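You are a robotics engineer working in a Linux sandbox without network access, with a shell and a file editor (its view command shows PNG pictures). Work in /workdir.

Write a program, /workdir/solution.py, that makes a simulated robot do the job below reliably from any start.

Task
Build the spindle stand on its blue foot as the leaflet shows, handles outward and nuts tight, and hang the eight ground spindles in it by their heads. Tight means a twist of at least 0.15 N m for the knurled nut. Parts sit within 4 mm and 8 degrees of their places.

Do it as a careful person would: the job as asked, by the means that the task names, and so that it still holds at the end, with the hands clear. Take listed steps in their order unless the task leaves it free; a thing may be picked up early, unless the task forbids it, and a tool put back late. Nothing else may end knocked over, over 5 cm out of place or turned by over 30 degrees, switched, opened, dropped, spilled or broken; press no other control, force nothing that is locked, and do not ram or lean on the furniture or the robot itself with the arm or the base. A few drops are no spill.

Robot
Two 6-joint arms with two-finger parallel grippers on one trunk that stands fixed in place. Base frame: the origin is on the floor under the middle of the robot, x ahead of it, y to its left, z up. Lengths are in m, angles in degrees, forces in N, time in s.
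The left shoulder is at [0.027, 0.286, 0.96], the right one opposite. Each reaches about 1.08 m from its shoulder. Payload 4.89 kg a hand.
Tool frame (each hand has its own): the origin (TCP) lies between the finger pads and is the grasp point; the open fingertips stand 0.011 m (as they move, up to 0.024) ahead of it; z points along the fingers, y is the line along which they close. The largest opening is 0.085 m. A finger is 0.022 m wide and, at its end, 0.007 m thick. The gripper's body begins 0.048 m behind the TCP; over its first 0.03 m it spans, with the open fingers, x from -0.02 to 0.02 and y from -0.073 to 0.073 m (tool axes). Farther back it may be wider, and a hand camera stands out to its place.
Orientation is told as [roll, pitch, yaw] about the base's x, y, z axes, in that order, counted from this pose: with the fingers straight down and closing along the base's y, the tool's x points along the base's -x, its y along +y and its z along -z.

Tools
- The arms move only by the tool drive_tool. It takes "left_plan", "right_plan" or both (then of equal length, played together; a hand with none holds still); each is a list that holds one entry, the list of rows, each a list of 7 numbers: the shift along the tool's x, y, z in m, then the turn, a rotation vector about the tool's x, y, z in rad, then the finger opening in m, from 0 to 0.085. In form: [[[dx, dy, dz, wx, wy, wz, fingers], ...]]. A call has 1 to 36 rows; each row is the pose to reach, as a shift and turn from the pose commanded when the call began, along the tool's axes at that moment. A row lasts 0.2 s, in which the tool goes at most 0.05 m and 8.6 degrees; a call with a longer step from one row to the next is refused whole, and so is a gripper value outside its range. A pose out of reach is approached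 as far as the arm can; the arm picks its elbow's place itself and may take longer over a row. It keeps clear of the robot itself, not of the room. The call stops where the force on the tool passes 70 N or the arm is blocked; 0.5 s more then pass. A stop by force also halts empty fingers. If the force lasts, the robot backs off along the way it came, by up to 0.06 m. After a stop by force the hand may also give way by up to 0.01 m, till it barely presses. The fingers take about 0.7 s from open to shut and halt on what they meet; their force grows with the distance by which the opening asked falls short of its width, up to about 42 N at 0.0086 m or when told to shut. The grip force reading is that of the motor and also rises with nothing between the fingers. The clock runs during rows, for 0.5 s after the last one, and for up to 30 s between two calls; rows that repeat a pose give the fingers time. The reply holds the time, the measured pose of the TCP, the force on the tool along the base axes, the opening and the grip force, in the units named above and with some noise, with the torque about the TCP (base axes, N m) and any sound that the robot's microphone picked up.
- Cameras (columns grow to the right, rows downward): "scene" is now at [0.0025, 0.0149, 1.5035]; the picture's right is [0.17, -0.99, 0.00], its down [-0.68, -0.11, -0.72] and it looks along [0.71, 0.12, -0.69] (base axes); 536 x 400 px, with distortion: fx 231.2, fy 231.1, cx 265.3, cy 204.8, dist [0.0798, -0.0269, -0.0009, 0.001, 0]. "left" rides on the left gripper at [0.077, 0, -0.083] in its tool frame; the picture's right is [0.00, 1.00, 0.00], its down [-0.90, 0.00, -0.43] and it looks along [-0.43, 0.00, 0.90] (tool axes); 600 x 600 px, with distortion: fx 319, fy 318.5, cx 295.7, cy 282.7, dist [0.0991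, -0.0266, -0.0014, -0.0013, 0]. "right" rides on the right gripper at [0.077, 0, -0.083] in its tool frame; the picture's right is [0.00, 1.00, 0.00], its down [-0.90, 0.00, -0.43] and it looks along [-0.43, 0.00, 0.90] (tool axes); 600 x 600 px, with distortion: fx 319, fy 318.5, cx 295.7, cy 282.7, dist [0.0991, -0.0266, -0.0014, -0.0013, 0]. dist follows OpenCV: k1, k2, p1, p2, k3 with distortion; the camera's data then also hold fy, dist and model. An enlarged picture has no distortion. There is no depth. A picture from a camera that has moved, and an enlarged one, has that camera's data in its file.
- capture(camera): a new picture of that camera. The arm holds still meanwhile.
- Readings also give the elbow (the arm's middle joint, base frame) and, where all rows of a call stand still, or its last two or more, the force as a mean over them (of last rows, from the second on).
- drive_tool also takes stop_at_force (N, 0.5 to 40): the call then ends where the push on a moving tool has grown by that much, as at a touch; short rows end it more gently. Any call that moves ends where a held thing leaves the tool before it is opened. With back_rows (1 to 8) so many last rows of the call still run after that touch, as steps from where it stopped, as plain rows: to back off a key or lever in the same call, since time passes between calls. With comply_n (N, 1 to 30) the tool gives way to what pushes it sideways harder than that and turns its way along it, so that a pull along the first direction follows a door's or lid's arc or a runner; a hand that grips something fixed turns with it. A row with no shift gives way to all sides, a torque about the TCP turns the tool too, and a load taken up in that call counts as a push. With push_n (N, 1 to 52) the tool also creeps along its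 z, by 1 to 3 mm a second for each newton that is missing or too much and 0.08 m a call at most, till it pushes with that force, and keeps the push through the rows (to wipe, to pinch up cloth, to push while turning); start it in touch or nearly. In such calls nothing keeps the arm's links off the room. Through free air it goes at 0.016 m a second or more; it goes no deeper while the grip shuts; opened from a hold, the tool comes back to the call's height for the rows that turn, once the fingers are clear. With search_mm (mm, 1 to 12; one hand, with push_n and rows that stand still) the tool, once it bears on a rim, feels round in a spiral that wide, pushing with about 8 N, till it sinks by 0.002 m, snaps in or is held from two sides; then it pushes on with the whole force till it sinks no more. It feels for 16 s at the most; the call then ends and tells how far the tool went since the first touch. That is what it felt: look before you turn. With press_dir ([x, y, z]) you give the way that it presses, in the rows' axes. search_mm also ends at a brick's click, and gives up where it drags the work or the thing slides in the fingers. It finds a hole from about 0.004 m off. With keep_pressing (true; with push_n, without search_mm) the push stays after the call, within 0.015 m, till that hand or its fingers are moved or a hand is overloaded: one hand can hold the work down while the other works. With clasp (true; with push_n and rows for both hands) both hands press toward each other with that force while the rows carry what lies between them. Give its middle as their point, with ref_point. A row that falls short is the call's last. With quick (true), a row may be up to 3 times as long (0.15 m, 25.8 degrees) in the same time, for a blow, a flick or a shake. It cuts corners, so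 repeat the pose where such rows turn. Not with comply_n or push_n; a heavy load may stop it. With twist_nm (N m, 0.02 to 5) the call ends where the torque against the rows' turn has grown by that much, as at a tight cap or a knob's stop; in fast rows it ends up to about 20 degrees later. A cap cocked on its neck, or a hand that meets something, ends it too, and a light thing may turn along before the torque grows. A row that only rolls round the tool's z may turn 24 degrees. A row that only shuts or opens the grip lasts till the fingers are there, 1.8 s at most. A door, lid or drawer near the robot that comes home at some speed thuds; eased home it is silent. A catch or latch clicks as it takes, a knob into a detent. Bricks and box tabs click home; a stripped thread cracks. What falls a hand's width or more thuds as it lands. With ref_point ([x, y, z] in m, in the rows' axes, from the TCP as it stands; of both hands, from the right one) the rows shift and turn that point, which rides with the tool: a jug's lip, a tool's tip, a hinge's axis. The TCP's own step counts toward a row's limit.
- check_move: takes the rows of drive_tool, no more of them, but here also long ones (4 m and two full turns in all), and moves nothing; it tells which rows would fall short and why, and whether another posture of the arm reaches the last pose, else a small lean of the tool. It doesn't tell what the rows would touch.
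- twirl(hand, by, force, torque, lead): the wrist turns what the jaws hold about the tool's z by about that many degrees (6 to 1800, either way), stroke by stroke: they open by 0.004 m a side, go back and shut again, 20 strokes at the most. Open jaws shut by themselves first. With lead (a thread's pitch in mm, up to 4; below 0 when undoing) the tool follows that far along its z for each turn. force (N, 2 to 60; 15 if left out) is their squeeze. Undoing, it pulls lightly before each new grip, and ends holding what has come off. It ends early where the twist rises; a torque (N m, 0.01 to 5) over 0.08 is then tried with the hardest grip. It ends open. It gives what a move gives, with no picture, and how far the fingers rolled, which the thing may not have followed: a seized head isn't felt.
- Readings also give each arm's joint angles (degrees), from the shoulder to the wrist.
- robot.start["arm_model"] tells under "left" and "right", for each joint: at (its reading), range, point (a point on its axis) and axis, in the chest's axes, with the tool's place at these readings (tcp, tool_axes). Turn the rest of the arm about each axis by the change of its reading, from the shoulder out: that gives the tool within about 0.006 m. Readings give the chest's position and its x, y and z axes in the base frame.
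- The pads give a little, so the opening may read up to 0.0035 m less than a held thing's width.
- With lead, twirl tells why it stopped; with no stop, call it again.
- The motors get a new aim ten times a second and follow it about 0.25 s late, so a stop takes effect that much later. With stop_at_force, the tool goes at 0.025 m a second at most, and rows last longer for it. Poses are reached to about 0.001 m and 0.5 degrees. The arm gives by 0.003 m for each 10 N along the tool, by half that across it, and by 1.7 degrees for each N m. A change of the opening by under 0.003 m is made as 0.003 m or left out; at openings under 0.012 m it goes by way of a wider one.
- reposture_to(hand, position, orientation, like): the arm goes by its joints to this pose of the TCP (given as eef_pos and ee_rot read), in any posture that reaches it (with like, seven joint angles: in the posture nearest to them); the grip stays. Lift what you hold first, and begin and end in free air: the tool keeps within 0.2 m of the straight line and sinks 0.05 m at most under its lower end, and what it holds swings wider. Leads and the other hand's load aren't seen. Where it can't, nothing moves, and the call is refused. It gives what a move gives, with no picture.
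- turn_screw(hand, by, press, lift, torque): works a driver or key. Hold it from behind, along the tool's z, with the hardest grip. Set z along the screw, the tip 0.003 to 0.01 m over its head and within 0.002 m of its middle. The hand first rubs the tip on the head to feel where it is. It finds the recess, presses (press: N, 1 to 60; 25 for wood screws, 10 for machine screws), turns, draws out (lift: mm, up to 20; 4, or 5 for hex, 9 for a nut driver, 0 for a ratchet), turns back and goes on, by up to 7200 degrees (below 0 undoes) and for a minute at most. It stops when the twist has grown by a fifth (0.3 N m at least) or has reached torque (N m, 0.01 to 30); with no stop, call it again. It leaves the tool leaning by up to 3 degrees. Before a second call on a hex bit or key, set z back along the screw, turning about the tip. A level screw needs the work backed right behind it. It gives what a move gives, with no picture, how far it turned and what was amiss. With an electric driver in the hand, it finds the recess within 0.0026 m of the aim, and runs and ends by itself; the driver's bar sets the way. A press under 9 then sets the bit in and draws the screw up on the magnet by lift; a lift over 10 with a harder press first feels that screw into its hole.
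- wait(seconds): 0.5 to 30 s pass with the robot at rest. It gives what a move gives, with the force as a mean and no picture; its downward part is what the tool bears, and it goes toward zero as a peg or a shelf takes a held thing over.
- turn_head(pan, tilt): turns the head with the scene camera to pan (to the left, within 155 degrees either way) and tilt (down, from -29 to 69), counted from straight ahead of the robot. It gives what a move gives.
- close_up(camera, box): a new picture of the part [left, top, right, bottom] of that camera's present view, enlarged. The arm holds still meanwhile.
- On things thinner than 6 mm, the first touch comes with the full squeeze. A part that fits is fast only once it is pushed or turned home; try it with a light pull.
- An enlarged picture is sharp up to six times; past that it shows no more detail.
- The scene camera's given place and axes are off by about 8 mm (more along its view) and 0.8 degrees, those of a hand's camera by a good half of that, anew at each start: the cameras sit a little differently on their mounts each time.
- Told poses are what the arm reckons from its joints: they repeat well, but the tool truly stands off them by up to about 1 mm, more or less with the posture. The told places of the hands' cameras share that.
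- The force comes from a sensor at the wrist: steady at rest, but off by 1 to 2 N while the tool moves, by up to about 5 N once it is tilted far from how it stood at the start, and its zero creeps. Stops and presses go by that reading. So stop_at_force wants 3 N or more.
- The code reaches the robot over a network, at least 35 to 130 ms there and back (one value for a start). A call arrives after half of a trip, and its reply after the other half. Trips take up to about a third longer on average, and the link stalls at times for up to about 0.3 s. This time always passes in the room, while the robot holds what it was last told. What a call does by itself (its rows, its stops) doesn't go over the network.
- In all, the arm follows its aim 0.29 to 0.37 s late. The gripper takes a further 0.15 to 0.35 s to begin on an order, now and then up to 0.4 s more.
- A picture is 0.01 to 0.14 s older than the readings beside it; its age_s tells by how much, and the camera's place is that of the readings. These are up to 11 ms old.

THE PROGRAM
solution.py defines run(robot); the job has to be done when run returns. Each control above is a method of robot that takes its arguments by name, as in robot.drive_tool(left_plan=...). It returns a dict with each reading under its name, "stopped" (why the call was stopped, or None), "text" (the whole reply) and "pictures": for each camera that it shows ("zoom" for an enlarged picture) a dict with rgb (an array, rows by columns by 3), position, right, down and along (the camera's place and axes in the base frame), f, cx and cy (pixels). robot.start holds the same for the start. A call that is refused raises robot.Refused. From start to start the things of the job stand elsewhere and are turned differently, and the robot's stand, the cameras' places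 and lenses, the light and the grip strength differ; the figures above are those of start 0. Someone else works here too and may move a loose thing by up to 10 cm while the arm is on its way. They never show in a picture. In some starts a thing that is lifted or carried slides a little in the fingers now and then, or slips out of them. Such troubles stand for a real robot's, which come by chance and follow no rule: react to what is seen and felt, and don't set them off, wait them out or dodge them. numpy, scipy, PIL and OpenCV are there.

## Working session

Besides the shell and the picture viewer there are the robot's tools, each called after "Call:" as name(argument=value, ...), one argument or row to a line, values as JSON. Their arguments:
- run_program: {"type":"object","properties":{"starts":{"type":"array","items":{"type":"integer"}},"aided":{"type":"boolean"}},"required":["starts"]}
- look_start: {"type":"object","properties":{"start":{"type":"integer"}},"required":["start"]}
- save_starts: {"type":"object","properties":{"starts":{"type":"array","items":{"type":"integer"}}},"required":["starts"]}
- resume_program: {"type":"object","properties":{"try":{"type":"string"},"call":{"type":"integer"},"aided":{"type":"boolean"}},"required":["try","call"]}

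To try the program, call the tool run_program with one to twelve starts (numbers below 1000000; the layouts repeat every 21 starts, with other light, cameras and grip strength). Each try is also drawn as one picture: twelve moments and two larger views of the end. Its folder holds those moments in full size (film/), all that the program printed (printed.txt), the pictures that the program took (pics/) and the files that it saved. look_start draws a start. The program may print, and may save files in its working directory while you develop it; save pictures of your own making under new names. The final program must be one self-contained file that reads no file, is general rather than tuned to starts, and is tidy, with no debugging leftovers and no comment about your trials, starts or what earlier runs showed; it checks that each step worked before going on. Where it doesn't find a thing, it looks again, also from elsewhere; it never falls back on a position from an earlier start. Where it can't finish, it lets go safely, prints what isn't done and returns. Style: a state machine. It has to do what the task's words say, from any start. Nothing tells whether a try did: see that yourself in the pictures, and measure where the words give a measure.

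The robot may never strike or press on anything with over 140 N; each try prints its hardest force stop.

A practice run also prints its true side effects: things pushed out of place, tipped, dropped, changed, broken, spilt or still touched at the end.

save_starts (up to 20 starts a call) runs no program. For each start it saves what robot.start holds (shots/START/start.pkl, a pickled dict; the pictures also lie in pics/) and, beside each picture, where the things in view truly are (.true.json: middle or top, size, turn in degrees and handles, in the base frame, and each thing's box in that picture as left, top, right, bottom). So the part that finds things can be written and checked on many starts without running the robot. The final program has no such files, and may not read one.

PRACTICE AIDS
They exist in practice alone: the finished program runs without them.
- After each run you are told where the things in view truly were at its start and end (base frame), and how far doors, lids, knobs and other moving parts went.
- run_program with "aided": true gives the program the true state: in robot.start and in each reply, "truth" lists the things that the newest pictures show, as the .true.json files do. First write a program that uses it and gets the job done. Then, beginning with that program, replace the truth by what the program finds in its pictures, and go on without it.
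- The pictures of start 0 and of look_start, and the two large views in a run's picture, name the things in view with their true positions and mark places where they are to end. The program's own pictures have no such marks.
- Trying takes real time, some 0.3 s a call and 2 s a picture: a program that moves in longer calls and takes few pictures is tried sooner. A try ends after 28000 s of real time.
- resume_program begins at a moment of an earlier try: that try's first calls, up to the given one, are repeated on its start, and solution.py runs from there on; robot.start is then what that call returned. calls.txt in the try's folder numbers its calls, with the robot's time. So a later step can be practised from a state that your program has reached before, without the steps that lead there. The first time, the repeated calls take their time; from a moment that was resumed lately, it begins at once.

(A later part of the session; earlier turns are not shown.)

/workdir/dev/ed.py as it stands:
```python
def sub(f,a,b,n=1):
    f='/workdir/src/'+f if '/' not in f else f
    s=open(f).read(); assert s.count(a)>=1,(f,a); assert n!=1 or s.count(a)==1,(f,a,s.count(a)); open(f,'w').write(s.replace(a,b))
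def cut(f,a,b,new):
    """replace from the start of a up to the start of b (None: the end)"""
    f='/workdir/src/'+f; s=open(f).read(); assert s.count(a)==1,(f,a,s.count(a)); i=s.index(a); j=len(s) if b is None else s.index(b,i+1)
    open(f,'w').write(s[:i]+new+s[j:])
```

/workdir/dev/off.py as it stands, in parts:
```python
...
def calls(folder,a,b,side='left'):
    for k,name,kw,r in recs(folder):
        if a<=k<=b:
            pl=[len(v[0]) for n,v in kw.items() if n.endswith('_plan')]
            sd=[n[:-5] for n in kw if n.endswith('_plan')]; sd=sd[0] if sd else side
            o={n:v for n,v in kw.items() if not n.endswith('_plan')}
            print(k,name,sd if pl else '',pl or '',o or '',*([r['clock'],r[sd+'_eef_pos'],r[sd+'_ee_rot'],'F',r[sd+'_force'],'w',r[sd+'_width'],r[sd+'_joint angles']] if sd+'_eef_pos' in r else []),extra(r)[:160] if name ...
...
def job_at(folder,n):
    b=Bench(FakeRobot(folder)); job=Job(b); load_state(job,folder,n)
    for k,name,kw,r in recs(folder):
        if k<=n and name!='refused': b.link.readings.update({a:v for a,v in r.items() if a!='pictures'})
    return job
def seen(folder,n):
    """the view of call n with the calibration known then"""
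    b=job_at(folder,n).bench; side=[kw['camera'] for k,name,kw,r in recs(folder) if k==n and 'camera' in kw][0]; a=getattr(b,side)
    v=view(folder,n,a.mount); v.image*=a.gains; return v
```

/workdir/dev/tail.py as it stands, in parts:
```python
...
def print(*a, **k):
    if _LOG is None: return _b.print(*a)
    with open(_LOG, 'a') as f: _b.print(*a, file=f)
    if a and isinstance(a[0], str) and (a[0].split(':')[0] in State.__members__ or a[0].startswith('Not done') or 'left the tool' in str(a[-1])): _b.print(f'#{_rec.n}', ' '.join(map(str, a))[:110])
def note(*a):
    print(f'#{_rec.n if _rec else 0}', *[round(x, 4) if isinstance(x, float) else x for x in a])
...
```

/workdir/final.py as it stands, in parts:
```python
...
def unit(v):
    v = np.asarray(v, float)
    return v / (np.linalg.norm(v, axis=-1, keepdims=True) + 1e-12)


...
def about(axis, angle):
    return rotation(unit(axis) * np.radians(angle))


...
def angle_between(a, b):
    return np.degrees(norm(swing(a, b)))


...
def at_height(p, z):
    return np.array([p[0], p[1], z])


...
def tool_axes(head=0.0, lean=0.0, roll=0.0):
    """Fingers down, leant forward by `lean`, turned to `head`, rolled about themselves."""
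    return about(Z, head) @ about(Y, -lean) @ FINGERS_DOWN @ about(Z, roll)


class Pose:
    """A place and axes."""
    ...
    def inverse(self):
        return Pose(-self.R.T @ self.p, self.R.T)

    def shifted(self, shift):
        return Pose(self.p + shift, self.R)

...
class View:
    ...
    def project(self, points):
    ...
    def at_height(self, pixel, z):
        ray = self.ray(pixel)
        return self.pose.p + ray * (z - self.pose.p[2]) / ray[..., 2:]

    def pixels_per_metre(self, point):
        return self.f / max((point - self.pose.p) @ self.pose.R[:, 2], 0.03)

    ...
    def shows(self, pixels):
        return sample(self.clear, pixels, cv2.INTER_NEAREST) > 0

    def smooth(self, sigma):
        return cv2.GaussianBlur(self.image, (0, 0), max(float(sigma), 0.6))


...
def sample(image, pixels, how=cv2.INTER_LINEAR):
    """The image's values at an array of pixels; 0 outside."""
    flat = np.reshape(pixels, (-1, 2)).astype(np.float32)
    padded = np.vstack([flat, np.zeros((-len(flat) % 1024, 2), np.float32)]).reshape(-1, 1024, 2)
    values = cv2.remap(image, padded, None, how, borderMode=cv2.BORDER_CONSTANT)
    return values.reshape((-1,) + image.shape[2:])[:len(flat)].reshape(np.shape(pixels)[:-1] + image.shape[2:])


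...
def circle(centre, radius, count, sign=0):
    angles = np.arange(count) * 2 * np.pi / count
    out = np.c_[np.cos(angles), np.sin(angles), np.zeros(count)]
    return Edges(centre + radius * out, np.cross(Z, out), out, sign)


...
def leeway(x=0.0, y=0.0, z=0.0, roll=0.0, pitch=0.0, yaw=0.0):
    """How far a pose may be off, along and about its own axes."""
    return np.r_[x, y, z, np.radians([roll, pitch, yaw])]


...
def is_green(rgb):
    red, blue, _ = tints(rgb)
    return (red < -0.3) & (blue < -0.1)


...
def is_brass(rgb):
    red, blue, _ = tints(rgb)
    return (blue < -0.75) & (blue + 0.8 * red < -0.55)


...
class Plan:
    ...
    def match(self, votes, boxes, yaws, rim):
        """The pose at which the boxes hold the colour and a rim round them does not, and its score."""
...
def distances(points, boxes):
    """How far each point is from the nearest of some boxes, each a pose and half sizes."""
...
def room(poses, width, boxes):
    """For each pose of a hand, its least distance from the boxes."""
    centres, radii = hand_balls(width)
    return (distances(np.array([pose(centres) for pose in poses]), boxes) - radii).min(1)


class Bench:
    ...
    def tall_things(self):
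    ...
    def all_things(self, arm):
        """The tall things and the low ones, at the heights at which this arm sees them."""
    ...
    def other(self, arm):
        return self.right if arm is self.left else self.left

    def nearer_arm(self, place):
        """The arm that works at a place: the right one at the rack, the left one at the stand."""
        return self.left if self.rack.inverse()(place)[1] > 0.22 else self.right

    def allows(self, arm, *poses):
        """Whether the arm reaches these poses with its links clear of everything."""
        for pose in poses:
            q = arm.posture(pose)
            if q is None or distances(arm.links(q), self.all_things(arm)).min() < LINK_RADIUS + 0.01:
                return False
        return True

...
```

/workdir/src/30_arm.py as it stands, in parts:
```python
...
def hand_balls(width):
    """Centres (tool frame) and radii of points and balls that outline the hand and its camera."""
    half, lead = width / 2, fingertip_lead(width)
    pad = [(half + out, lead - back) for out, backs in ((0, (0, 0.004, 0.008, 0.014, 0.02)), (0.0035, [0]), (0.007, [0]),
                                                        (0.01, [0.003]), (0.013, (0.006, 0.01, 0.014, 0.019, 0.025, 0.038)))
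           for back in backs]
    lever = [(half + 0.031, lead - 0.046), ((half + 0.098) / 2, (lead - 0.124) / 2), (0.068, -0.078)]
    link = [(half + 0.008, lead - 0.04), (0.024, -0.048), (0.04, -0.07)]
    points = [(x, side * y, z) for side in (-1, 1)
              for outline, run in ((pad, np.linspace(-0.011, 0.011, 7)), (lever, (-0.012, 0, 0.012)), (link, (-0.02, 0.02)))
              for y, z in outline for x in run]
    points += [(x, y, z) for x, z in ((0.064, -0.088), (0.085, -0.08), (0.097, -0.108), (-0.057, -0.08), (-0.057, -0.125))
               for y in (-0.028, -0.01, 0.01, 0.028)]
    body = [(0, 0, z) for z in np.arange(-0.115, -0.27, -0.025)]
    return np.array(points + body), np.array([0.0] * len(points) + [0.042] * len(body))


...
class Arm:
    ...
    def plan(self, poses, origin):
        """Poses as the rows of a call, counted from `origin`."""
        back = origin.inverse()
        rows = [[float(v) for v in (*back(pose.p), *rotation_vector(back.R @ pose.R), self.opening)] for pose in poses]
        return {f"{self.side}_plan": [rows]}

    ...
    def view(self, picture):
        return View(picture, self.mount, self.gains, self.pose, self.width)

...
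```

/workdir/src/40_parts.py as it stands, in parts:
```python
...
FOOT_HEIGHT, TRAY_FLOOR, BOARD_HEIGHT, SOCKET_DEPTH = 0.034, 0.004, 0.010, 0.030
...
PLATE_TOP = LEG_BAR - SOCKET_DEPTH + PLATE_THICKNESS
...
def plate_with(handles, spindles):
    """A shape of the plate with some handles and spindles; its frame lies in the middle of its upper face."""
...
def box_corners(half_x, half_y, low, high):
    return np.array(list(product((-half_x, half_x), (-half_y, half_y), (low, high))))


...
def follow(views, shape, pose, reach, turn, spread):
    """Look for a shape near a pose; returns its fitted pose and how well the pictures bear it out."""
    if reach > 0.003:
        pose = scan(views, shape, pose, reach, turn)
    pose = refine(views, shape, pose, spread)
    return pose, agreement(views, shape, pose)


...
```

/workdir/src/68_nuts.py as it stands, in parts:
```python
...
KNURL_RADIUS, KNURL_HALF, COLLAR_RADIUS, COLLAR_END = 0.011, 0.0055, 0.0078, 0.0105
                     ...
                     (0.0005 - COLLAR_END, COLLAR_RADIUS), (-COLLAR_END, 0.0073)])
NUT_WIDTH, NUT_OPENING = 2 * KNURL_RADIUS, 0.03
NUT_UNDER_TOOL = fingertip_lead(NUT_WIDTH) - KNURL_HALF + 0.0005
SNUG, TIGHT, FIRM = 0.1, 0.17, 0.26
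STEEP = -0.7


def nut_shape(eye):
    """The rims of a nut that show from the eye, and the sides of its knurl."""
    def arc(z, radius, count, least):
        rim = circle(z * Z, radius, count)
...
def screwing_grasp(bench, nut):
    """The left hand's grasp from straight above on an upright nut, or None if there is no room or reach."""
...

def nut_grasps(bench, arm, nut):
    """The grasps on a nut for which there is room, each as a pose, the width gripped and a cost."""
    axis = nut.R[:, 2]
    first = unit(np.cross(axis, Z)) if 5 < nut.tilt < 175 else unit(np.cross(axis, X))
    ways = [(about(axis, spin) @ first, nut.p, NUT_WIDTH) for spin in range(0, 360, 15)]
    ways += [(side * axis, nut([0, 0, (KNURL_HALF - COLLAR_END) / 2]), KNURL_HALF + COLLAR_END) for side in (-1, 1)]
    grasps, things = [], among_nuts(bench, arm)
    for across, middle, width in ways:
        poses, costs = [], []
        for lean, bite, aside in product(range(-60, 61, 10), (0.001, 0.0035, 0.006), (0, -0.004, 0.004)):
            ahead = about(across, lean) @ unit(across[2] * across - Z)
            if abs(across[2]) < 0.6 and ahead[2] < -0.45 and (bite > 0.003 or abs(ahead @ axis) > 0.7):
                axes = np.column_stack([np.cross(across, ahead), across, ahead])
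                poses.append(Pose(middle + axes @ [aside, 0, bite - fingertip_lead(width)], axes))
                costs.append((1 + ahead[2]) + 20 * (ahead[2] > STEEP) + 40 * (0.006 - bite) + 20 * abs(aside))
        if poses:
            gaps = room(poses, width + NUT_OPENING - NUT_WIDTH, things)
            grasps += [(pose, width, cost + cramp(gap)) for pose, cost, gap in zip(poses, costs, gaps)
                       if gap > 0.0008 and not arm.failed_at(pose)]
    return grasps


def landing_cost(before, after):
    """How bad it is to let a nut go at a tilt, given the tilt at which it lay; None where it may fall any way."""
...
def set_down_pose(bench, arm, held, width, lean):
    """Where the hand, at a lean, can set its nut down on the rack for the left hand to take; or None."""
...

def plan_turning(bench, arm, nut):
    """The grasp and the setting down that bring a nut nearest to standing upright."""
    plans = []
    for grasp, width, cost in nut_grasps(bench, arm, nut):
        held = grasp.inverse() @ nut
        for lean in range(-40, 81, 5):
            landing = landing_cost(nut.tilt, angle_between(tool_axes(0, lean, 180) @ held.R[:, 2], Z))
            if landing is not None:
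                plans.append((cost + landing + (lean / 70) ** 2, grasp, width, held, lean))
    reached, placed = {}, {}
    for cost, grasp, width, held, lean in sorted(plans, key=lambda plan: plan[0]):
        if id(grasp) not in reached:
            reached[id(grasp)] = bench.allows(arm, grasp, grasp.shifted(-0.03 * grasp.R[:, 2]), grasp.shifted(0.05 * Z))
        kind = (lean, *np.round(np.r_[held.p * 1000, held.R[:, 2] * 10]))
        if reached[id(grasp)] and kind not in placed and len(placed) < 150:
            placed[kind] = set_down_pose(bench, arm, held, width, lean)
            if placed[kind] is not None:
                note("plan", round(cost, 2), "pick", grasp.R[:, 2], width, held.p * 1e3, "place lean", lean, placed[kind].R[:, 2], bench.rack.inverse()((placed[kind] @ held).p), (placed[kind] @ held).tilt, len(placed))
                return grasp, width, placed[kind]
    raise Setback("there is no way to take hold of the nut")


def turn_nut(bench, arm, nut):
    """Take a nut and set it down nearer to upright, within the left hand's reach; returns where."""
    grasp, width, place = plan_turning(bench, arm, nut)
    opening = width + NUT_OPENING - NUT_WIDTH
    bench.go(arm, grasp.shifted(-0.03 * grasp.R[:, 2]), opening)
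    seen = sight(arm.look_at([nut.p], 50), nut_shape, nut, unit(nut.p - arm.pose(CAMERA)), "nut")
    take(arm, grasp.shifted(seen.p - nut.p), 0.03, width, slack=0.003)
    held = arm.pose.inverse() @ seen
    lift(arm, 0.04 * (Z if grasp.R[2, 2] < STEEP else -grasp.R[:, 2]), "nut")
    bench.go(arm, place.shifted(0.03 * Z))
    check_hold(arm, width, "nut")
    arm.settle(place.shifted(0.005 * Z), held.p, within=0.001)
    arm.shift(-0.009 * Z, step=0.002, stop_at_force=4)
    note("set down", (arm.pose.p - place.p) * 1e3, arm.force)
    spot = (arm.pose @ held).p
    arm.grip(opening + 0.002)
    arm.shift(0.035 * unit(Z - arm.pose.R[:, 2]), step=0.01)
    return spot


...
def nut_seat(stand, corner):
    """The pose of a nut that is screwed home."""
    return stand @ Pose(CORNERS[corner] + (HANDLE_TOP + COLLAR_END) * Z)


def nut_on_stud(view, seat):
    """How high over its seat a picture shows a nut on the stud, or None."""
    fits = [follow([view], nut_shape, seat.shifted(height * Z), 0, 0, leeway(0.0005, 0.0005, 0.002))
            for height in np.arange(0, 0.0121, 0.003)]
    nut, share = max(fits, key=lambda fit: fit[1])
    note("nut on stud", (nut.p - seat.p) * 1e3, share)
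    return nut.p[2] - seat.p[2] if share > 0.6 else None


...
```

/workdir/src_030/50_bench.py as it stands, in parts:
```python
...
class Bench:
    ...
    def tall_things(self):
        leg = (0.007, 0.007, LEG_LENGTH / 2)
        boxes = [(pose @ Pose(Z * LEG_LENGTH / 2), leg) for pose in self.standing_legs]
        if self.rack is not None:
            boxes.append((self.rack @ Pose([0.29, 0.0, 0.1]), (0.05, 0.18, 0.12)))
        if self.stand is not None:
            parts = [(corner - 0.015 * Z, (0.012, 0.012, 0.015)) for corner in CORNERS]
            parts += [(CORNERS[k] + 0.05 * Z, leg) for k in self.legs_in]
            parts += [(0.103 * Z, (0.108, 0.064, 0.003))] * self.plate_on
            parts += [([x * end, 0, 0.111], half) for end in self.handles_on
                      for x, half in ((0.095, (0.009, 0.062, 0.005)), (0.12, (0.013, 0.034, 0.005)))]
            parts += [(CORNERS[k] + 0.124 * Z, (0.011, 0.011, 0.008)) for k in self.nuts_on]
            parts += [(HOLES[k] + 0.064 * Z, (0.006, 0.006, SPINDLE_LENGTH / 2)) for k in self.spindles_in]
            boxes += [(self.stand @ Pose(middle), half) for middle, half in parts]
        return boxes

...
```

View /workdir/pics/m.png

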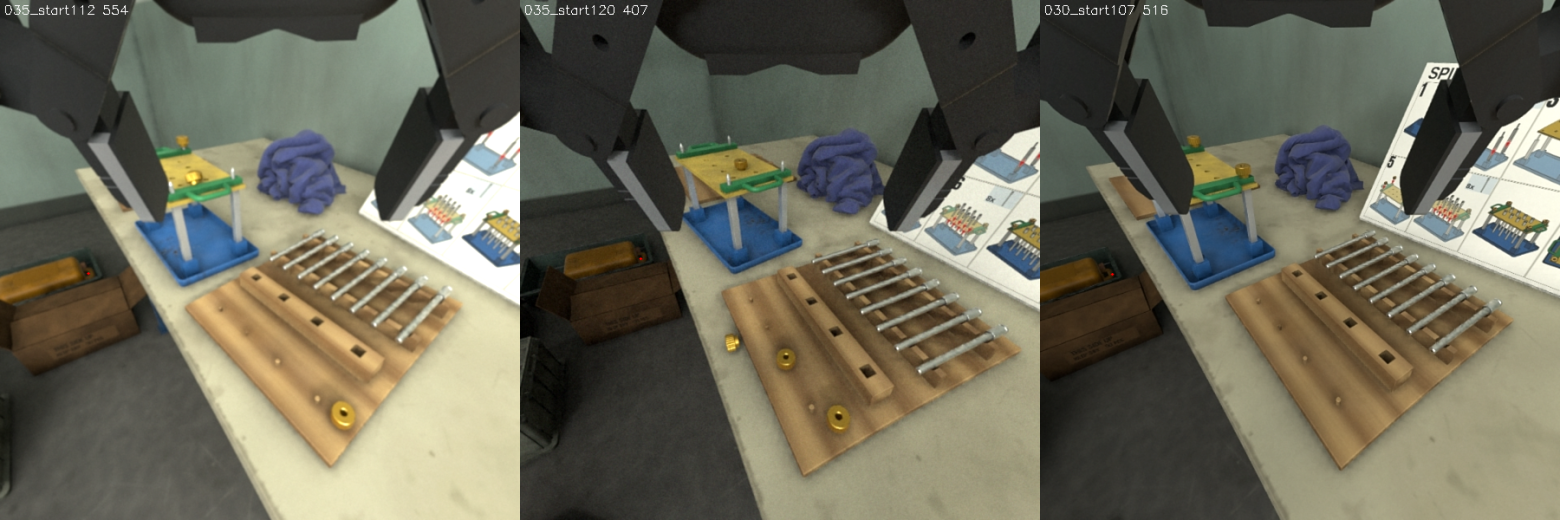

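```bash
cd /workdir && sed -n '/#595 INJECTED/,$p' runs/035_start122/log.txt | grep -v "nut guess\|hangs\|rack by block\|stand by\|^#[0-9]* rack\|nut on stud" | cut -c1-260 | head -40; cat > /tmp/a.py <<'EOF'
exec(open('dev/off.py').read())
calls('035_start122',645,662,'right')
EOF
python3 /tmp/a.py | cut -c1-330
```

```text
#595 INJECTED left [ 0.6469 -0.0761  0.9097]
SET_NUT: injected drop
== #596 RECOVER t=988 real=984 cpu=71
#611 review [0, 1, 2, 3] True [-1, 1] [0] [0] []
== #611 FIND_NUT t=1009 real=1003 cpu=72
#616 nuts [array([ 0.6397, -0.1158,  0.7569])]
#619 nuts [array([ 0.6397, -0.1158,  0.7569])]
#622 nuts [array([ 0.6397, -0.1158,  0.7569])]
#631 nut [ 0.6382 -0.1153  0.7548] [ 0.0367  0.0225 -0.9991] 177.5333 0.8562
== #631 TURN_NUT t=1036 real=1026 cpu=73
#631 plan 4.39 pick [-0.342   0.0211 -0.9395] 0.022 [ 0.    0.   22.51] place lean 65 [ 0.4148  0.8058 -0.4226] [-0.046   0.06    0.0122] 92.8964 11
#636 nut close [ 0.2545 -0.0818 -0.3027] 0.7473
#645 set down [0.6664 0.1412 1.2149] [-0.3  0.9  1.8]
== #647 FIND_NUT t=1073 real=1065 cpu=77
#658 nut [ 0.6367 -0.1317  0.7601] [0.4521 0.892  0.0039] 89.7775 0.8234
== #658 TURN_NUT t=1093 real=1081 cpu=78
#658 plan 2.59 pick [ 0.0619 -0.4151 -0.9077] 0.022 [ 4.   -0.   20.01] place lean 45 [ 0.7063  0.0341 -0.7071] [-0.046   0.06    0.0136] 24.7697 20
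TURN_NUT: the right arm fell short of its goal
== #660 RECOVER t=1104 real=1096 cpu=83
#673 review [0, 1, 2, 3] True [-1, 1] [0] [0] []
== #673 FIND_NUT t=1128 real=1119 cpu=84
#678 nuts [array([ 0.6374, -0.1298,  0.7569])]
#681 nuts [array([ 0.6374, -0.1298,  0.7569])]
#684 nuts [array([ 0.6374, -0.1298,  0.7569])]
#693 nut [ 0.6368 -0.1317  0.7605] [0.4527 0.8916 0.0073] 89.5816 0.7598
== #693 TURN_NUT t=1156 real=1141 cpu=86
#693 plan 2.39 pick [ 0.0612 -0.4152 -0.9077] 0.022 [ 4.   -0.   20.01] place lean 45 [ 0.7062  0.0348 -0.7071] [-0.046   0.06    0.0136] 24.5669 21
TURN_NUT: the right arm fell short of its goal
== #695 RECOVER t=1168 real=1155 cpu=91
#708 review [0, 1, 2, 3] True [-1, 1] [0] [0] []
== #708 FIND_NUT t=1191 real=1179 cpu=92
#713 nuts [array([ 0.6379, -0.13  ,  0.7569])]
#716 nuts [array([ 0.6379, -0.13  ,  0.7569])]
#719 nuts [array([ 0.6379, -0.13  ,  0.7569])]
#728 nut [ 0.6366 -0.1317  0.7603] [ 0.4479  0.8941 -0.0025] 90.1404 0.8124
== #728 TURN_NUT t=1219 real=1203 cpu=93
#728 plan 2.48 pick [ 0.0645 -0.4147 -0.9077] 0.022 [ 4.   -0.   20.01] place lean 45 [ 0.7063  0.0343 -0.7071] [-0.046   0.06    0.0136] 25.1454 19
TURN_NUT: the right arm fell short of its goal
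== #730 RECOVER t=1231 real=1217 cpu=99
#743 review [0, 1, 2, 3] True [-1, 1] [0] [0] []
645 drive_tool right [6] {'stop_at_force': 4} 1069.9 [0.6258, -0.1492, 0.7708] [0.3, 64.8, -117.0] F [-0.3, 0.9, 1.8] w 0.0216 [-7.2, 54.6, 0.0, 121.8, 212.5, 31.8, 130.5] stopped in row 4 (right hand): the force on the tool changed by as much as was asked; the commanded pose now lies on the row's line, as far along as the tool 
646 drive_tool right [1]  1071.2 [0.6257, -0.1492, 0.7709] [0.3, 64.8, -117.0] F [-0.2, 1.0, 2.0] w 0.0324 [-7.2, 54.6, 0.0, 121.8, 212.5, 31.8, 130.5] 
647 drive_tool right [5]  1072.9 [0.6166, -0.1661, 0.8006] [0.3, 64.8, -117.0] F [-0.1, 0.9, 2.1] w 0.0324 [-9.5, 48.9, 0.0, 125.8, 207.7, 30.5, 126.8] 
648 check_move right [29]  every row is in reach
649 drive_tool right [29]  1079.6 [0.6398, -0.1394, 0.9893] [17.6, -31.3, 37.8] F [0.5, -0.9, 1.7] w 0.0852 [1.7, 14.6, 0.0, 108.0, 137.8, 57.6, -36.7] 
650 check_move right [11]  every row is in reach
651 drive_tool right [11]  1082.8 [0.634, -0.1361, 0.8546] [0.0, -30.0, 71.7] F [0.6, 0.6, 2.0] w 0.0852 [3.7, 26.8, 0.0, 112.4, 151.4, 62.4, -65.0] 
652 close_up   {'camera': 'right', 'box': [249, 148, 349, 248]} 
653 check_move right [20]  every row is in reach
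654 drive_tool right [20]  1087.8 [0.6735, -0.1123, 0.845] [-0.2, -0.2, 26.6] F [0.7, -0.6, 0.9] w 0.0852 [15.4, 35.5, 0.0, 88.5, 124.2, 90.2, -11.2] 
655 close_up   {'camera': 'right', 'box': [251, 146, 351, 246]} 
656 check_move right [20]  every row is in reach
657 drive_tool right [20]  1092.8 [0.6298, -0.1296, 0.8542] [0.2, -29.8, -18.3] F [-0.5, -0.5, 1.3] w 0.0852 [21.9, 29.4, 0.0, 112.0, 165.2, 108.5, 36.2] 
658 close_up   {'camera': 'right', 'box': [250, 150, 350, 250]} 
659 check_move right [26]  every row is in reach
660 drive_tool right [26]  1104.4 [0.6356, -0.1082, 0.8217] [15.3, -13.5, -121.7] F [0.2, 4.9, 30.3] w 0.0304 [24.0, 37.3, 0.0, 91.6, 126.5, 110.2, 144.3] 
661 drive_tool right [9] {'stop_at_force': 20} 1112.3 [0.6399, -0.0973, 0.9861] [15.8, -19.2, -122.1] F [0.6, 0.0, -0.9] w 0.0304 [25.9, 30.6, 0.0, 75.1, 97.9, 113.5, 146.9] 
662 check_move right [23]  every row is in reach
```

```bash
cd /workdir && cat > /tmp/b.py <<'EOF'
exec(open('dev/off.py').read())
import re
out=[]
for f in sorted(glob.glob('runs/03[05]_start*')):
    f=f.split('/')[1]; L=open(f'runs/{f}/log.txt').read().split('\n')
    ns=sorted({int(m[1]) for l in L for m in [re.match(r'#(\d+) nut on stud',l)] if m})
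    rng=np.random.default_rng(0)
    for n in ns[::3][:9]:
        b=job_at(f,n).bench; v=seen(f,n)
        plate=b.stand@Pose(PLATE_TOP*Z)
        plate=follow([v],plate_with(b.handles_on,b.spindles_in),plate,0.005,0,leeway(0.002,0.002))[0] if v.pixels_per_metre(plate.p)<6000 else plate
        stand=plate@Pose(-PLATE_TOP*Z)
        for k in range(4):
            seat=nut_seat(stand,k)
            if not v.shows(v.project(seat(box_corners(0.011,0.011,0,0.012)))).all(): continue
            fits=[follow([v],nut_shape,seat.shifted(h*Z),0,0,leeway(0.0005,0.0005,0.002)) for h in np.arange(0,0.0121,0.003)]
            nut,share=max(fits,key=lambda x:x[1])
            px=v.project(nut(circle(KNURL_HALF*Z,0.0075,24).points))
            c=sample(v.smooth(1),px)
            out.append((round(share,2),round(float(is_brass(c).mean()),2),round(float(is_green(c).mean()),2),f[-3:],n,k,k in b.nuts_on))
for o in sorted(out): print(*o)
EOF
timeout 560 python3 /tmp/b.py > /tmp/b.txt; wc -l /tmp/b.txt; awk '$1>0.5 && $1<0.8' /tmp/b.txt | head -60; echo; awk '$1>=0.8' /tmp/b.txt | sort -k2 -n | head -8;  awk '$1>=0.8' /tmp/b.txt | sort -k3 -n | tail -4;  awk '$1<=0.5' /tmp/b.txt | sort -k3 -n | head -8
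```

```text
206 /tmp/b.txt
0.51 0.0 0.08 117 470 1 False
0.51 0.04 0.12 114 324 1 False
0.51 0.12 0.79 115 609 2 False
0.51 0.17 0.79 123 993 2 False
0.53 0.08 0.79 113 853 2 True
0.54 0.0 0.0 121 403 1 False
0.54 0.0 0.58 117 470 3 False
0.57 0.0 0.79 113 735 3 False
0.58 0.12 0.79 123 537 2 False
0.59 0.0 0.21 117 343 1 False
0.59 0.0 0.46 117 596 2 True
0.59 0.04 0.79 113 915 2 False
0.61 0.0 0.17 117 615 1 False
0.62 0.08 0.79 113 473 2 True
0.62 0.08 0.79 117 392 2 True
0.66 0.0 0.46 117 574 2 True
0.74 1.0 0.0 106 985 3 True
0.75 1.0 0.0 101 808 3 True
0.79 1.0 0.0 106 644 1 True
0.79 1.0 0.0 113 861 1 True
0.79 1.0 0.0 123 993 0 True

0.8 1.0 0.0 106 985 1 True
0.8 1.0 0.0 115 808 1 True
0.82 1.0 0.0 112 820 0 True
0.82 1.0 0.0 115 943 1 True
0.82 1.0 0.0 118 925 1 True
0.83 1.0 0.0 122 611 0 True
0.83 1.0 0.0 122 743 0 True
0.84 1.0 0.0 101 808 1 True
0.96 1.0 0.0 110 315 0 True
0.96 1.0 0.0 110 494 3 True
0.96 1.0 0.0 114 799 3 True
0.97 1.0 0.0 103 525 3 True
0.22 0.0 0.0 104 246 3 False
0.22 0.0 0.0 113 546 1 False
0.25 0.0 0.0 104 246 1 False
0.25 0.0 0.0 121 500 3 False
0.25 0.0 0.0 121 613 3 False
0.25 0.0 0.0 122 246 3 False
0.26 0.0 0.0 121 403 3 False
0.32 0.0 0.0 122 246 1 False
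```

```bash
cd /workdir && sort -k2 -n /tmp/b.txt | awk '$2<0.99' | tail -4; cp -r src src_035 && cat > /tmp/e.py <<'EOF'
exec(open('dev/ed.py').read())
sub('src/68_nuts.py','''    note("nut on stud", (nut.p - seat.p) * 1e3, share)
    return nut.p[2] - seat.p[2] if share > 0.6 else None''','''    face = sample(view.smooth(1), view.project(nut(circle(KNURL_HALF * Z, 0.0075, 24).points)))
    note("nut on stud", (nut.p - seat.p) * 1e3, share, is_brass(face).mean())
    return nut.p[2] - seat.p[2] if share > 0.55 and is_brass(face).mean() > 0.6 else None''')
sub('src/50_bench.py','''            parts += [(0.103 * Z, (0.108, 0.064, 0.003))] * self.plate_on
            parts += [([x * end, 0, 0.111], half) for end in self.handles_on
                      for x, half in ((0.095, (0.009, 0.062, 0.005)), (0.12, (0.013, 0.034, 0.005)))]''','''            # The room under the plate and the handles counts as taken: a hand could not rise from there.
            parts += [(0.068 * Z, (0.108, 0.064, 0.038))] * self.plate_on
            parts += [([x * end, 0, 0.073], half) for end in self.handles_on
                      for x, half in ((0.095, (0.009, 0.062, 0.043)), (0.12, (0.013, 0.034, 0.043)))]''')
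sub('src/30_arm.py','''               for y in (-0.028, -0.01, 0.01, 0.028)]''','''               for y in np.linspace(-0.028, 0.028, 7)]''')
EOF
python3 /tmp/e.py; cat dev/ed.py; cat src/66_handles.py
```

```text
0.41 0.21 0.79 121 395 2 False
0.45 0.21 0.79 107 405 2 False
0.34 0.25 0.5 113 553 2 False
0.49 0.33 0.5 117 477 2 False
def sub(f,a,b,n=1):
    f='/workdir/src/'+f if '/' not in f else f
    s=open(f).read(); assert s.count(a)>=1,(f,a); assert n!=1 or s.count(a)==1,(f,a,s.count(a)); open(f,'w').write(s.replace(a,b))
def cut(f,a,b,new):
    """replace from the start of a up to the start of b (None: the end)"""
    f='/workdir/src/'+f; s=open(f).read(); assert s.count(a)==1,(f,a,s.count(a)); i=s.index(a); j=len(s) if b is None else s.index(b,i+1)
    open(f,'w').write(s[:i]+new+s[j:])


# ---------------------------------------------------------------- step 4: the handles

HANDLE_CORNERS = np.vstack([box_corners(0.009, 0.062, -BAR_HEIGHT, 0.0),
                            [(x, side * y, -0.005) for x, y in ((0.0375, 0.022), (0.034, 0.0305)) for side in (-1, 1)]])


def handle_in(bench, view, near, half):
    """The rough pose of a loose handle that a picture shows on the bench or on the plate, or None."""
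    for end in bench.handles_on:
        view.hide(handle_place(bench.stand, end)(1.1 * HANDLE_CORNERS + 0.004 * np.sign(HANDLE_CORNERS + 0.005 * Z)))
    fits = [find_flat([view], is_green, HANDLE_BOXES, at_height(near, height + 0.007), half, 0.002, np.arange(0, 360, 6), 0.008)
            for height in (bench.top + BOARD_HEIGHT, bench.stand.p[2] + PLATE_TOP)]
    pose, score = max(fits, key=lambda fit: fit[1])
    note("handle", pose.p, pose.yaw, [round(fit[1], 2) for fit in fits])
    return pose.shifted(0.003 * Z) if score > 0.35 else None


def handle_guesses(views, flat):
    """Rough poses of a handle: by its outline, and at some tilts from the place where it would lie flat."""
    yield fit_patches(views, [patch_of(view, is_green, near=flat.p) for view in views], HANDLE_CORNERS)
    for roll, pitch in ((0, 0), (12, 0), (-12, 0), (0, 15), (0, -15)):
        yield scan(views[::-1], handle_shape, displaced(flat, leeway(roll=roll, pitch=pitch)), 0.006, 4, 0.009)


def find_handle(bench):
    """Find a handle that is not in its place, and measure it from several sides."""
    arm = bench.left
    for place in ([-0.33, 0.0, 0], [0.0, 0.0, 0], [-0.5, 0.0, 0]):
        target = at_height(bench.stand(place), bench.top)
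        for wide in bench.views(arm, target, 0.38):
            flat, views = handle_in(bench, wide, target, 0.33), []
            for view in bench.views(arm, flat.p, 0.27, ((25, -40, 1), (0, 0, 1), (25, 40, 1))) if flat else []:
                views.append(view)
                flat = handle_in(bench, view, flat.p, 0.17) or flat
                guesses = handle_guesses(views, flat) if len(views) > 1 else []
                handle, share = best_fit(views, handle_shape, guesses, leeway(0.003, 0.003, 0.003, 6, 8, 3))
                if share > (0.7 if len(views) == 2 else 0.55):
                    return handle
    raise Setback("no handle was found")


def handle_place(stand, end):
    """The pose of the handle at one end (1 or -1) of the stand, its loop outward."""
    return stand @ Pose([0.095 * end, 0, HANDLE_TOP], about(Z, 90 - 90 * end))


def handle_grasp(bench, handle):
    """The plainest grasp on a handle's bar that has room and suits a free end of the stand.

    Returns the grasp, the opening for it, the handle's pose in the hand once the jaws
    have turned it square with them, and that end.
    """
    arm, ends = bench.left, [end for end in HANDLE_ENDS if end not in bench.handles_on]
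    ways = sorted(product((90, -90), range(-45, 46, 15), (0, 0.02, -0.02, 0.035, -0.035), range(-14, 15, 7)),
                  key=lambda way: abs(way[1]) / 20 + abs(way[2]) / 0.02 + abs(way[3]) / 6)
    for margin, (head, lean, aside, twist) in product((0.01, 0.001), ways):
        axes = tool_axes(head, lean)
        corner = fingertip_lead(BAR_WIDTH) * axes[:, 2] - 0.011 * abs(axes[2, 0]) * Z
        hold = Pose(aside * Y + (0.0015 - BAR_HEIGHT) * Z - corner, axes)
        grasp = handle @ hold.turned(np.radians(twist) * Z, aside * Y)
        opening = BAR_WIDTH + 0.011 + 0.022 * np.sin(np.radians(abs(twist)))
        way_in = [grasp.shifted(-back * grasp.R[:, 2]) for back in (0.004, 0.03, 0.06, 0.09)]
        if (arm.failed_at(grasp) or room(way_in, opening, bench.tall_things()).min() < margin
                or room(way_in, opening, bench.all_things(arm)).min() < 0.0003 or not bench.allows(arm, *way_in[::3])):
            continue
        for end in ends:
            places = [(handle_place(bench.stand, end) @ hold).turned(np.radians(slack) * Z) for slack in (-3, 3)]
            if bench.allows(arm, *places, places[0].shifted(0.06 * Z)):
                note("handle grasp", head, lean, aside, twist, end)
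                return grasp, opening, hold.inverse(), end
    raise Setback("there is no way to take hold of the handle")


def fetch_handle(bench):
    """Take a handle by its bar; returns its pose in the hand and the end of the stand that it is for."""
    arm, handle = bench.left, find_handle(bench)
    grasp, opening, held, end = handle_grasp(bench, handle)
    bench.go(arm, grasp.shifted(-0.03 * grasp.R[:, 2]), opening)
    seen, share = follow([arm.look()], handle_shape, handle, 0, 0, leeway(0.001, 0.001, yaw=1))
    note("handle close", (seen.p - handle.p) * 1e3, share)
    if share < 0.4:
        raise Setback("the handle is no longer where it was")
    take(arm, seen @ handle.inverse() @ grasp, 0.03, BAR_WIDTH, slack=0.005)
    arm.load = held(np.array(list(product((0.0, 0.033), np.linspace(-0.058, 0.058, 5), (-0.005,)))))
    lift(arm, 0.03 * unit(Z - arm.pose.R[:, 2]), "handle")
    return held, end


def seat_handle(bench, held, end):
    """Lower the handle in the hand over the two studs at one end of the stand."""
    arm = bench.left
    above = STUD_TIP - PLATE_TOP + 0.005

    def hand_over():
        return handle_place(bench.stand, end).shifted(above * Z) @ held.inverse()

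    bench.go(arm, hand_over())
    for _ in range(6):
        check_hold(arm, BAR_WIDTH, "handle")
        view = arm.look()
        bench.follow_plate(view)
        handle, share = follow([view], handle_shape, arm.pose @ held, 0.006, 1, leeway(0.002, 0.002, 0.002, 3, 1, 1))
        note("handle in hand", (handle.p - (arm.pose @ held).p) * 1e3, handle.tilt, share)
        held = arm.pose.inverse() @ handle
        arm.settle(hand_over(), held.p, within=0.0004)
        arm.shift(-(above + 0.003) * Z, step=0.005, stop_at_force=6)
        height = ((arm.pose @ held).p - handle_place(bench.stand, end).p)[2]
        note("lowered", ((arm.pose @ held).p - handle_place(bench.stand, end).p) * 1e3, arm.force, arm.reading("wrist_torque"))
        if height < 0.012:
            break
        arm.move(hand_over(), step=0.01)
    else:
        raise Setback("the handle would not go over the studs")
    arm.grip(0.03)
    arm.shift(0.05 * Z)
    place = handle_place(bench.stand, end)
    handle, share = follow([arm.look()], handle_shape, place, 0, 0, leeway(0.001, 0.001, 0.002, 2, 2, 1))
    note("handle seated", (handle.p - place.p) * 1e3, handle.tilt, share)
    if share < 0.4 or norm(handle.p - place.p) > 0.003:
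        raise Setback("the handle does not lie on the plate")
```

```bash
cd /workdir && cat > /tmp/e.py <<'EOF'
exec(open('dev/ed.py').read())
sub('src/68_nuts.py','''STEEP = -0.7
''','''STEEP = -0.7

# Ways to grip a nut: how far the fingertips go past its middle, and how far they stand aside from it.
FULL_GRIPS = list(product((0.001, 0.0035, 0.006), (0, -0.004, 0.004)))
SLIGHT_GRIPS = list(product((-0.003, 0.0, 0.003), (0, -0.004, 0.004, -0.008, 0.008)))
''')
sub('src/68_nuts.py','def nut_grasps(bench, arm, nut):','def nut_grasps(bench, arm, nut, grips):')
sub('src/68_nuts.py','''        for lean, bite, aside in product(range(-60, 61, 10), (0.001, 0.0035, 0.006), (0, -0.004, 0.004)):
            ahead = about(across, lean) @ unit(across[2] * across - Z)
            if abs(across[2]) < 0.6 and ahead[2] < -0.45 and (bite > 0.003 or abs(ahead @ axis) > 0.7):
''','''        for lean, (bite, aside) in product(range(-60, 61, 10), grips):
            ahead = about(across, lean) @ unit(across[2] * across - Z)
            if abs(across[2]) < 0.6 and ahead[2] < -0.45:
                insecure = bite < 0.002 and width == NUT_WIDTH and abs(ahead @ axis) < 0.7
''')
sub('src/68_nuts.py','''20 * (ahead[2] > STEEP) + 40 * (0.006 - bite) + 20 * abs(aside))''','''20 * (ahead[2] > STEEP) + 10 * insecure + 40 * (0.006 - bite) + 20 * abs(aside))''')
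cut('68_nuts.py','def plan_turning(','def turn_nut(','''def can_fetch(bench, arm, grasp, opening):
    """Whether the arm can close in on a grasp along the fingers, and rise from it."""
    way = [grasp.shifted(-0.015 * grasp.R[:, 2]), grasp.shifted(-0.03 * grasp.R[:, 2]), grasp.shifted(0.05 * Z)]
    return room(way, opening, bench.tall_things()).min() > 0.002 and bench.allows(arm, grasp, *way[1:])


def plan_turning(bench, arm, nut, grips):
    """The grasp, the width gripped and the setting down that bring a nut nearest to standing upright; or None."""
    plans, leans = [], {lean: tool_axes(0, lean, 180)[2] for lean in range(-40, 81, 5)}
    for grasp, width, cost in nut_grasps(bench, arm, nut, grips):
        held = grasp.inverse() @ nut
        for lean, upward in leans.items():
            landing = landing_cost(nut.tilt, angle_between(upward, held.R[:, 2]))
            if landing is not None:
                plans.append((cost + landing + (lean / 70) ** 2, grasp, width, held, lean))
    reached, placed = {}, {}
    for cost, grasp, width, held, lean in sorted(plans, key=lambda plan: plan[0]):
        if id(grasp) not in reached:
            reached[id(grasp)] = can_fetch(bench, arm, grasp, width + NUT_PLAY)
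        kind = (lean, *np.round(np.r_[held.p * 1000, held.R[:, 2] * 10]))
        if reached[id(grasp)] and kind not in placed and len(placed) < 150:
            placed[kind] = set_down_pose(bench, arm, held, width, lean)
            if placed[kind] is not None:
                note("plan", arm.side, round(cost, 2), "pick", grasp.R[:, 2], width, held.p * 1e3, "place lean", lean, placed[kind].R[:, 2], bench.rack.inverse()((placed[kind] @ held).p), (placed[kind] @ held).tilt, len(placed))
                return grasp, width, placed[kind]
    return None


''')
s=open('src/68_nuts.py').read()
s=s.replace('width + NUT_OPENING - NUT_WIDTH','width + NUT_PLAY').replace('NUT_WIDTH, NUT_OPENING = 2 * KNURL_RADIUS, 0.03','NUT_WIDTH, NUT_PLAY = 2 * KNURL_RADIUS, 0.008\nNUT_OPENING = NUT_WIDTH + NUT_PLAY')
open('src/68_nuts.py','w').write(s)
EOF
python3 /tmp/e.py; cat > dev/ncov.py <<'EOF'
exec(open('dev/off.py').read())
note=lambda *a:None
zone=sys.argv[1]; N=int(sys.argv[2]); rng=np.random.default_rng(1)
jobs=[('035_start112',804),('035_start115',837),('035_start121',673),('035_start116',928),('035_start122',658),('035_start120',917),('035_start123',945),('035_start113',837)]
def restp(kind):
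    if kind=='up': return np.eye(3),COLLAR_END
    if kind=='down': return about(X,180),KNURL_HALF
    return about(Z,rng.uniform(0,360))@about(Y,90),KNURL_RADIUS
res={}
for i in range(N):
    f,n=jobs[i%len(jobs)]; b=job_at(f,n).bench; b.loose_nuts=[]; b.left.failed_grasps=[]; b.right.failed_grasps=[]
    b.nuts_on=list(range(rng.integers(0,4))); kind=rng.choice(['up','down','side','side'])
    while True:
        R,h=restp(kind)
        if zone=='plate': p=b.stand([rng.uniform(-0.075,0.075),rng.uniform(-0.055,0.055),PLATE_TOP+h]); base=p[2]-h
        elif zone=='loop':
            R=b.stand.R@about(Y,-rng.uniform(50,60)); p=b.stand([0.117,rng.uniform(-0.014,0.014),0.114]); kind='loop'; break
        else:
            p=b.stand([rng.uniform(0.13,0.26),rng.uniform(-0.11,0.12),0]); q=b.rack.inverse()(p)
            base=b.top+(BOARD_HEIGHT if abs(q[0]-0.05)<0.155 and abs(q[1])<0.135 else 0); p=at_height(p,base+h)
            if q[0]>0.04 and abs(q[1])<0.135: continue
        walls=[(x,hh) for x,hh in b.all_things(b.left) if x.p[2]+hh[2]>base+0.003 and not (zone!='plate' and hh[2]>0.035 and hh[2]<0.05)]
        if distances(at_height(p,base+0.006),walls)>0.0105: break
    nut=Pose(p,R); t=time.time(); how=None
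    near=b.nearer_arm(p)
    if kind=='up' and screwing_grasp(b,nut) is not None: how='direct'
    else:
        for gi,grips in enumerate((FULL_GRIPS,SLIGHT_GRIPS)):
            for arm in (near,b.other(near)):
                if how is None and plan_turning(b,arm,nut.shifted((arm.top-b.top)*Z),grips): how=f'{gi}{"near" if arm is near else "other"}'
    res[how]=res.get(how,0)+1
    if how not in('direct','0near'): _b.print(f[-3:],kind,np.round(b.stand.inverse()(p)*1e3),np.round(b.stand.R.T@R[:,2],2),np.round(b.rack.inverse()(p)*1e3),b.nuts_on,how,round(time.time()-t,1),flush=True)
_b.print(zone,res)
EOF
(timeout 550 python3 dev/ncov.py plate 80 > /tmp/c1.txt 2>&1; timeout 100 python3 dev/ncov.py loop 10 >> /tmp/c1.txt 2>&1) & timeout 560 python3 dev/ncov.py gap 80 > /tmp/c2.txt 2>&1; wait; cat /tmp/c1.txt /tmp/c2.txt
```

```text
113 side [ 73.  28. 117.] [-0.96  0.29  0.  ] [  1. 246. 141.] [0, 1] 1near 2.5
plate {'0near': 59, 'direct': 20, '1near': 1}
112 loop [117.  13. 114.] [-0.78  0.    0.62] [  6. 180. 137.] [0] 1near 2.8
115 loop [117.   9. 114.] [-0.81  0.    0.58] [ -4. 206. 137.] [] 1near 3.1
121 loop [117. -13. 114.] [-0.82 -0.    0.57] [-73. 186. 138.] [0] 1near 3.0
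116 loop [117.   8. 114.] [-0.8  0.   0.6] [-16. 189. 137.] [0, 1, 2] 1near 3.5
122 loop [117. -10. 114.] [-0.81 -0.    0.58] [-10. 192. 139.] [] 1other 4.5
120 loop [117.  -7. 114.] [-0.79  0.    0.62] [ -6. 194. 137.] [0] 1near 3.0
123 loop [117.  13. 114.] [-0.82 -0.    0.58] [ -2. 186. 138.] [] 1near 3.3
113 loop [117.  -6. 114.] [-0.82  0.    0.57] [-34. 202. 138.] [0, 1] 1near 3.3
112 loop [117.   0. 114.] [-0.86  0.    0.5 ] [ -6. 181. 137.] [0, 1] 1near 2.8
115 loop [117.   8. 114.] [-0.83  0.    0.56] [ -5. 206. 137.] [0] 1near 3.3
loop {'1near': 9, '1other': 1}
123 side [138.  38. -23.] [-0.27 -0.96  0.  ] [ 21. 164.   1.] [0, 1] None 3.2
113 side [164.  83. -23.] [ 0.56 -0.83  0.  ] [ 55. 155.   1.] [0, 1, 2] 0other 1.6
113 side [147. -21. -23.] [-0.85 -0.53  0.  ] [-49. 172.   1.] [0, 1, 2] 1near 2.8
120 side [176. 107. -23.] [0.93 0.38 0.  ] [116. 153.   0.] [] 0other 4.4
gap {'0near': 70, None: 1, '0other': 2, 'direct': 6, '1near': 1}
```

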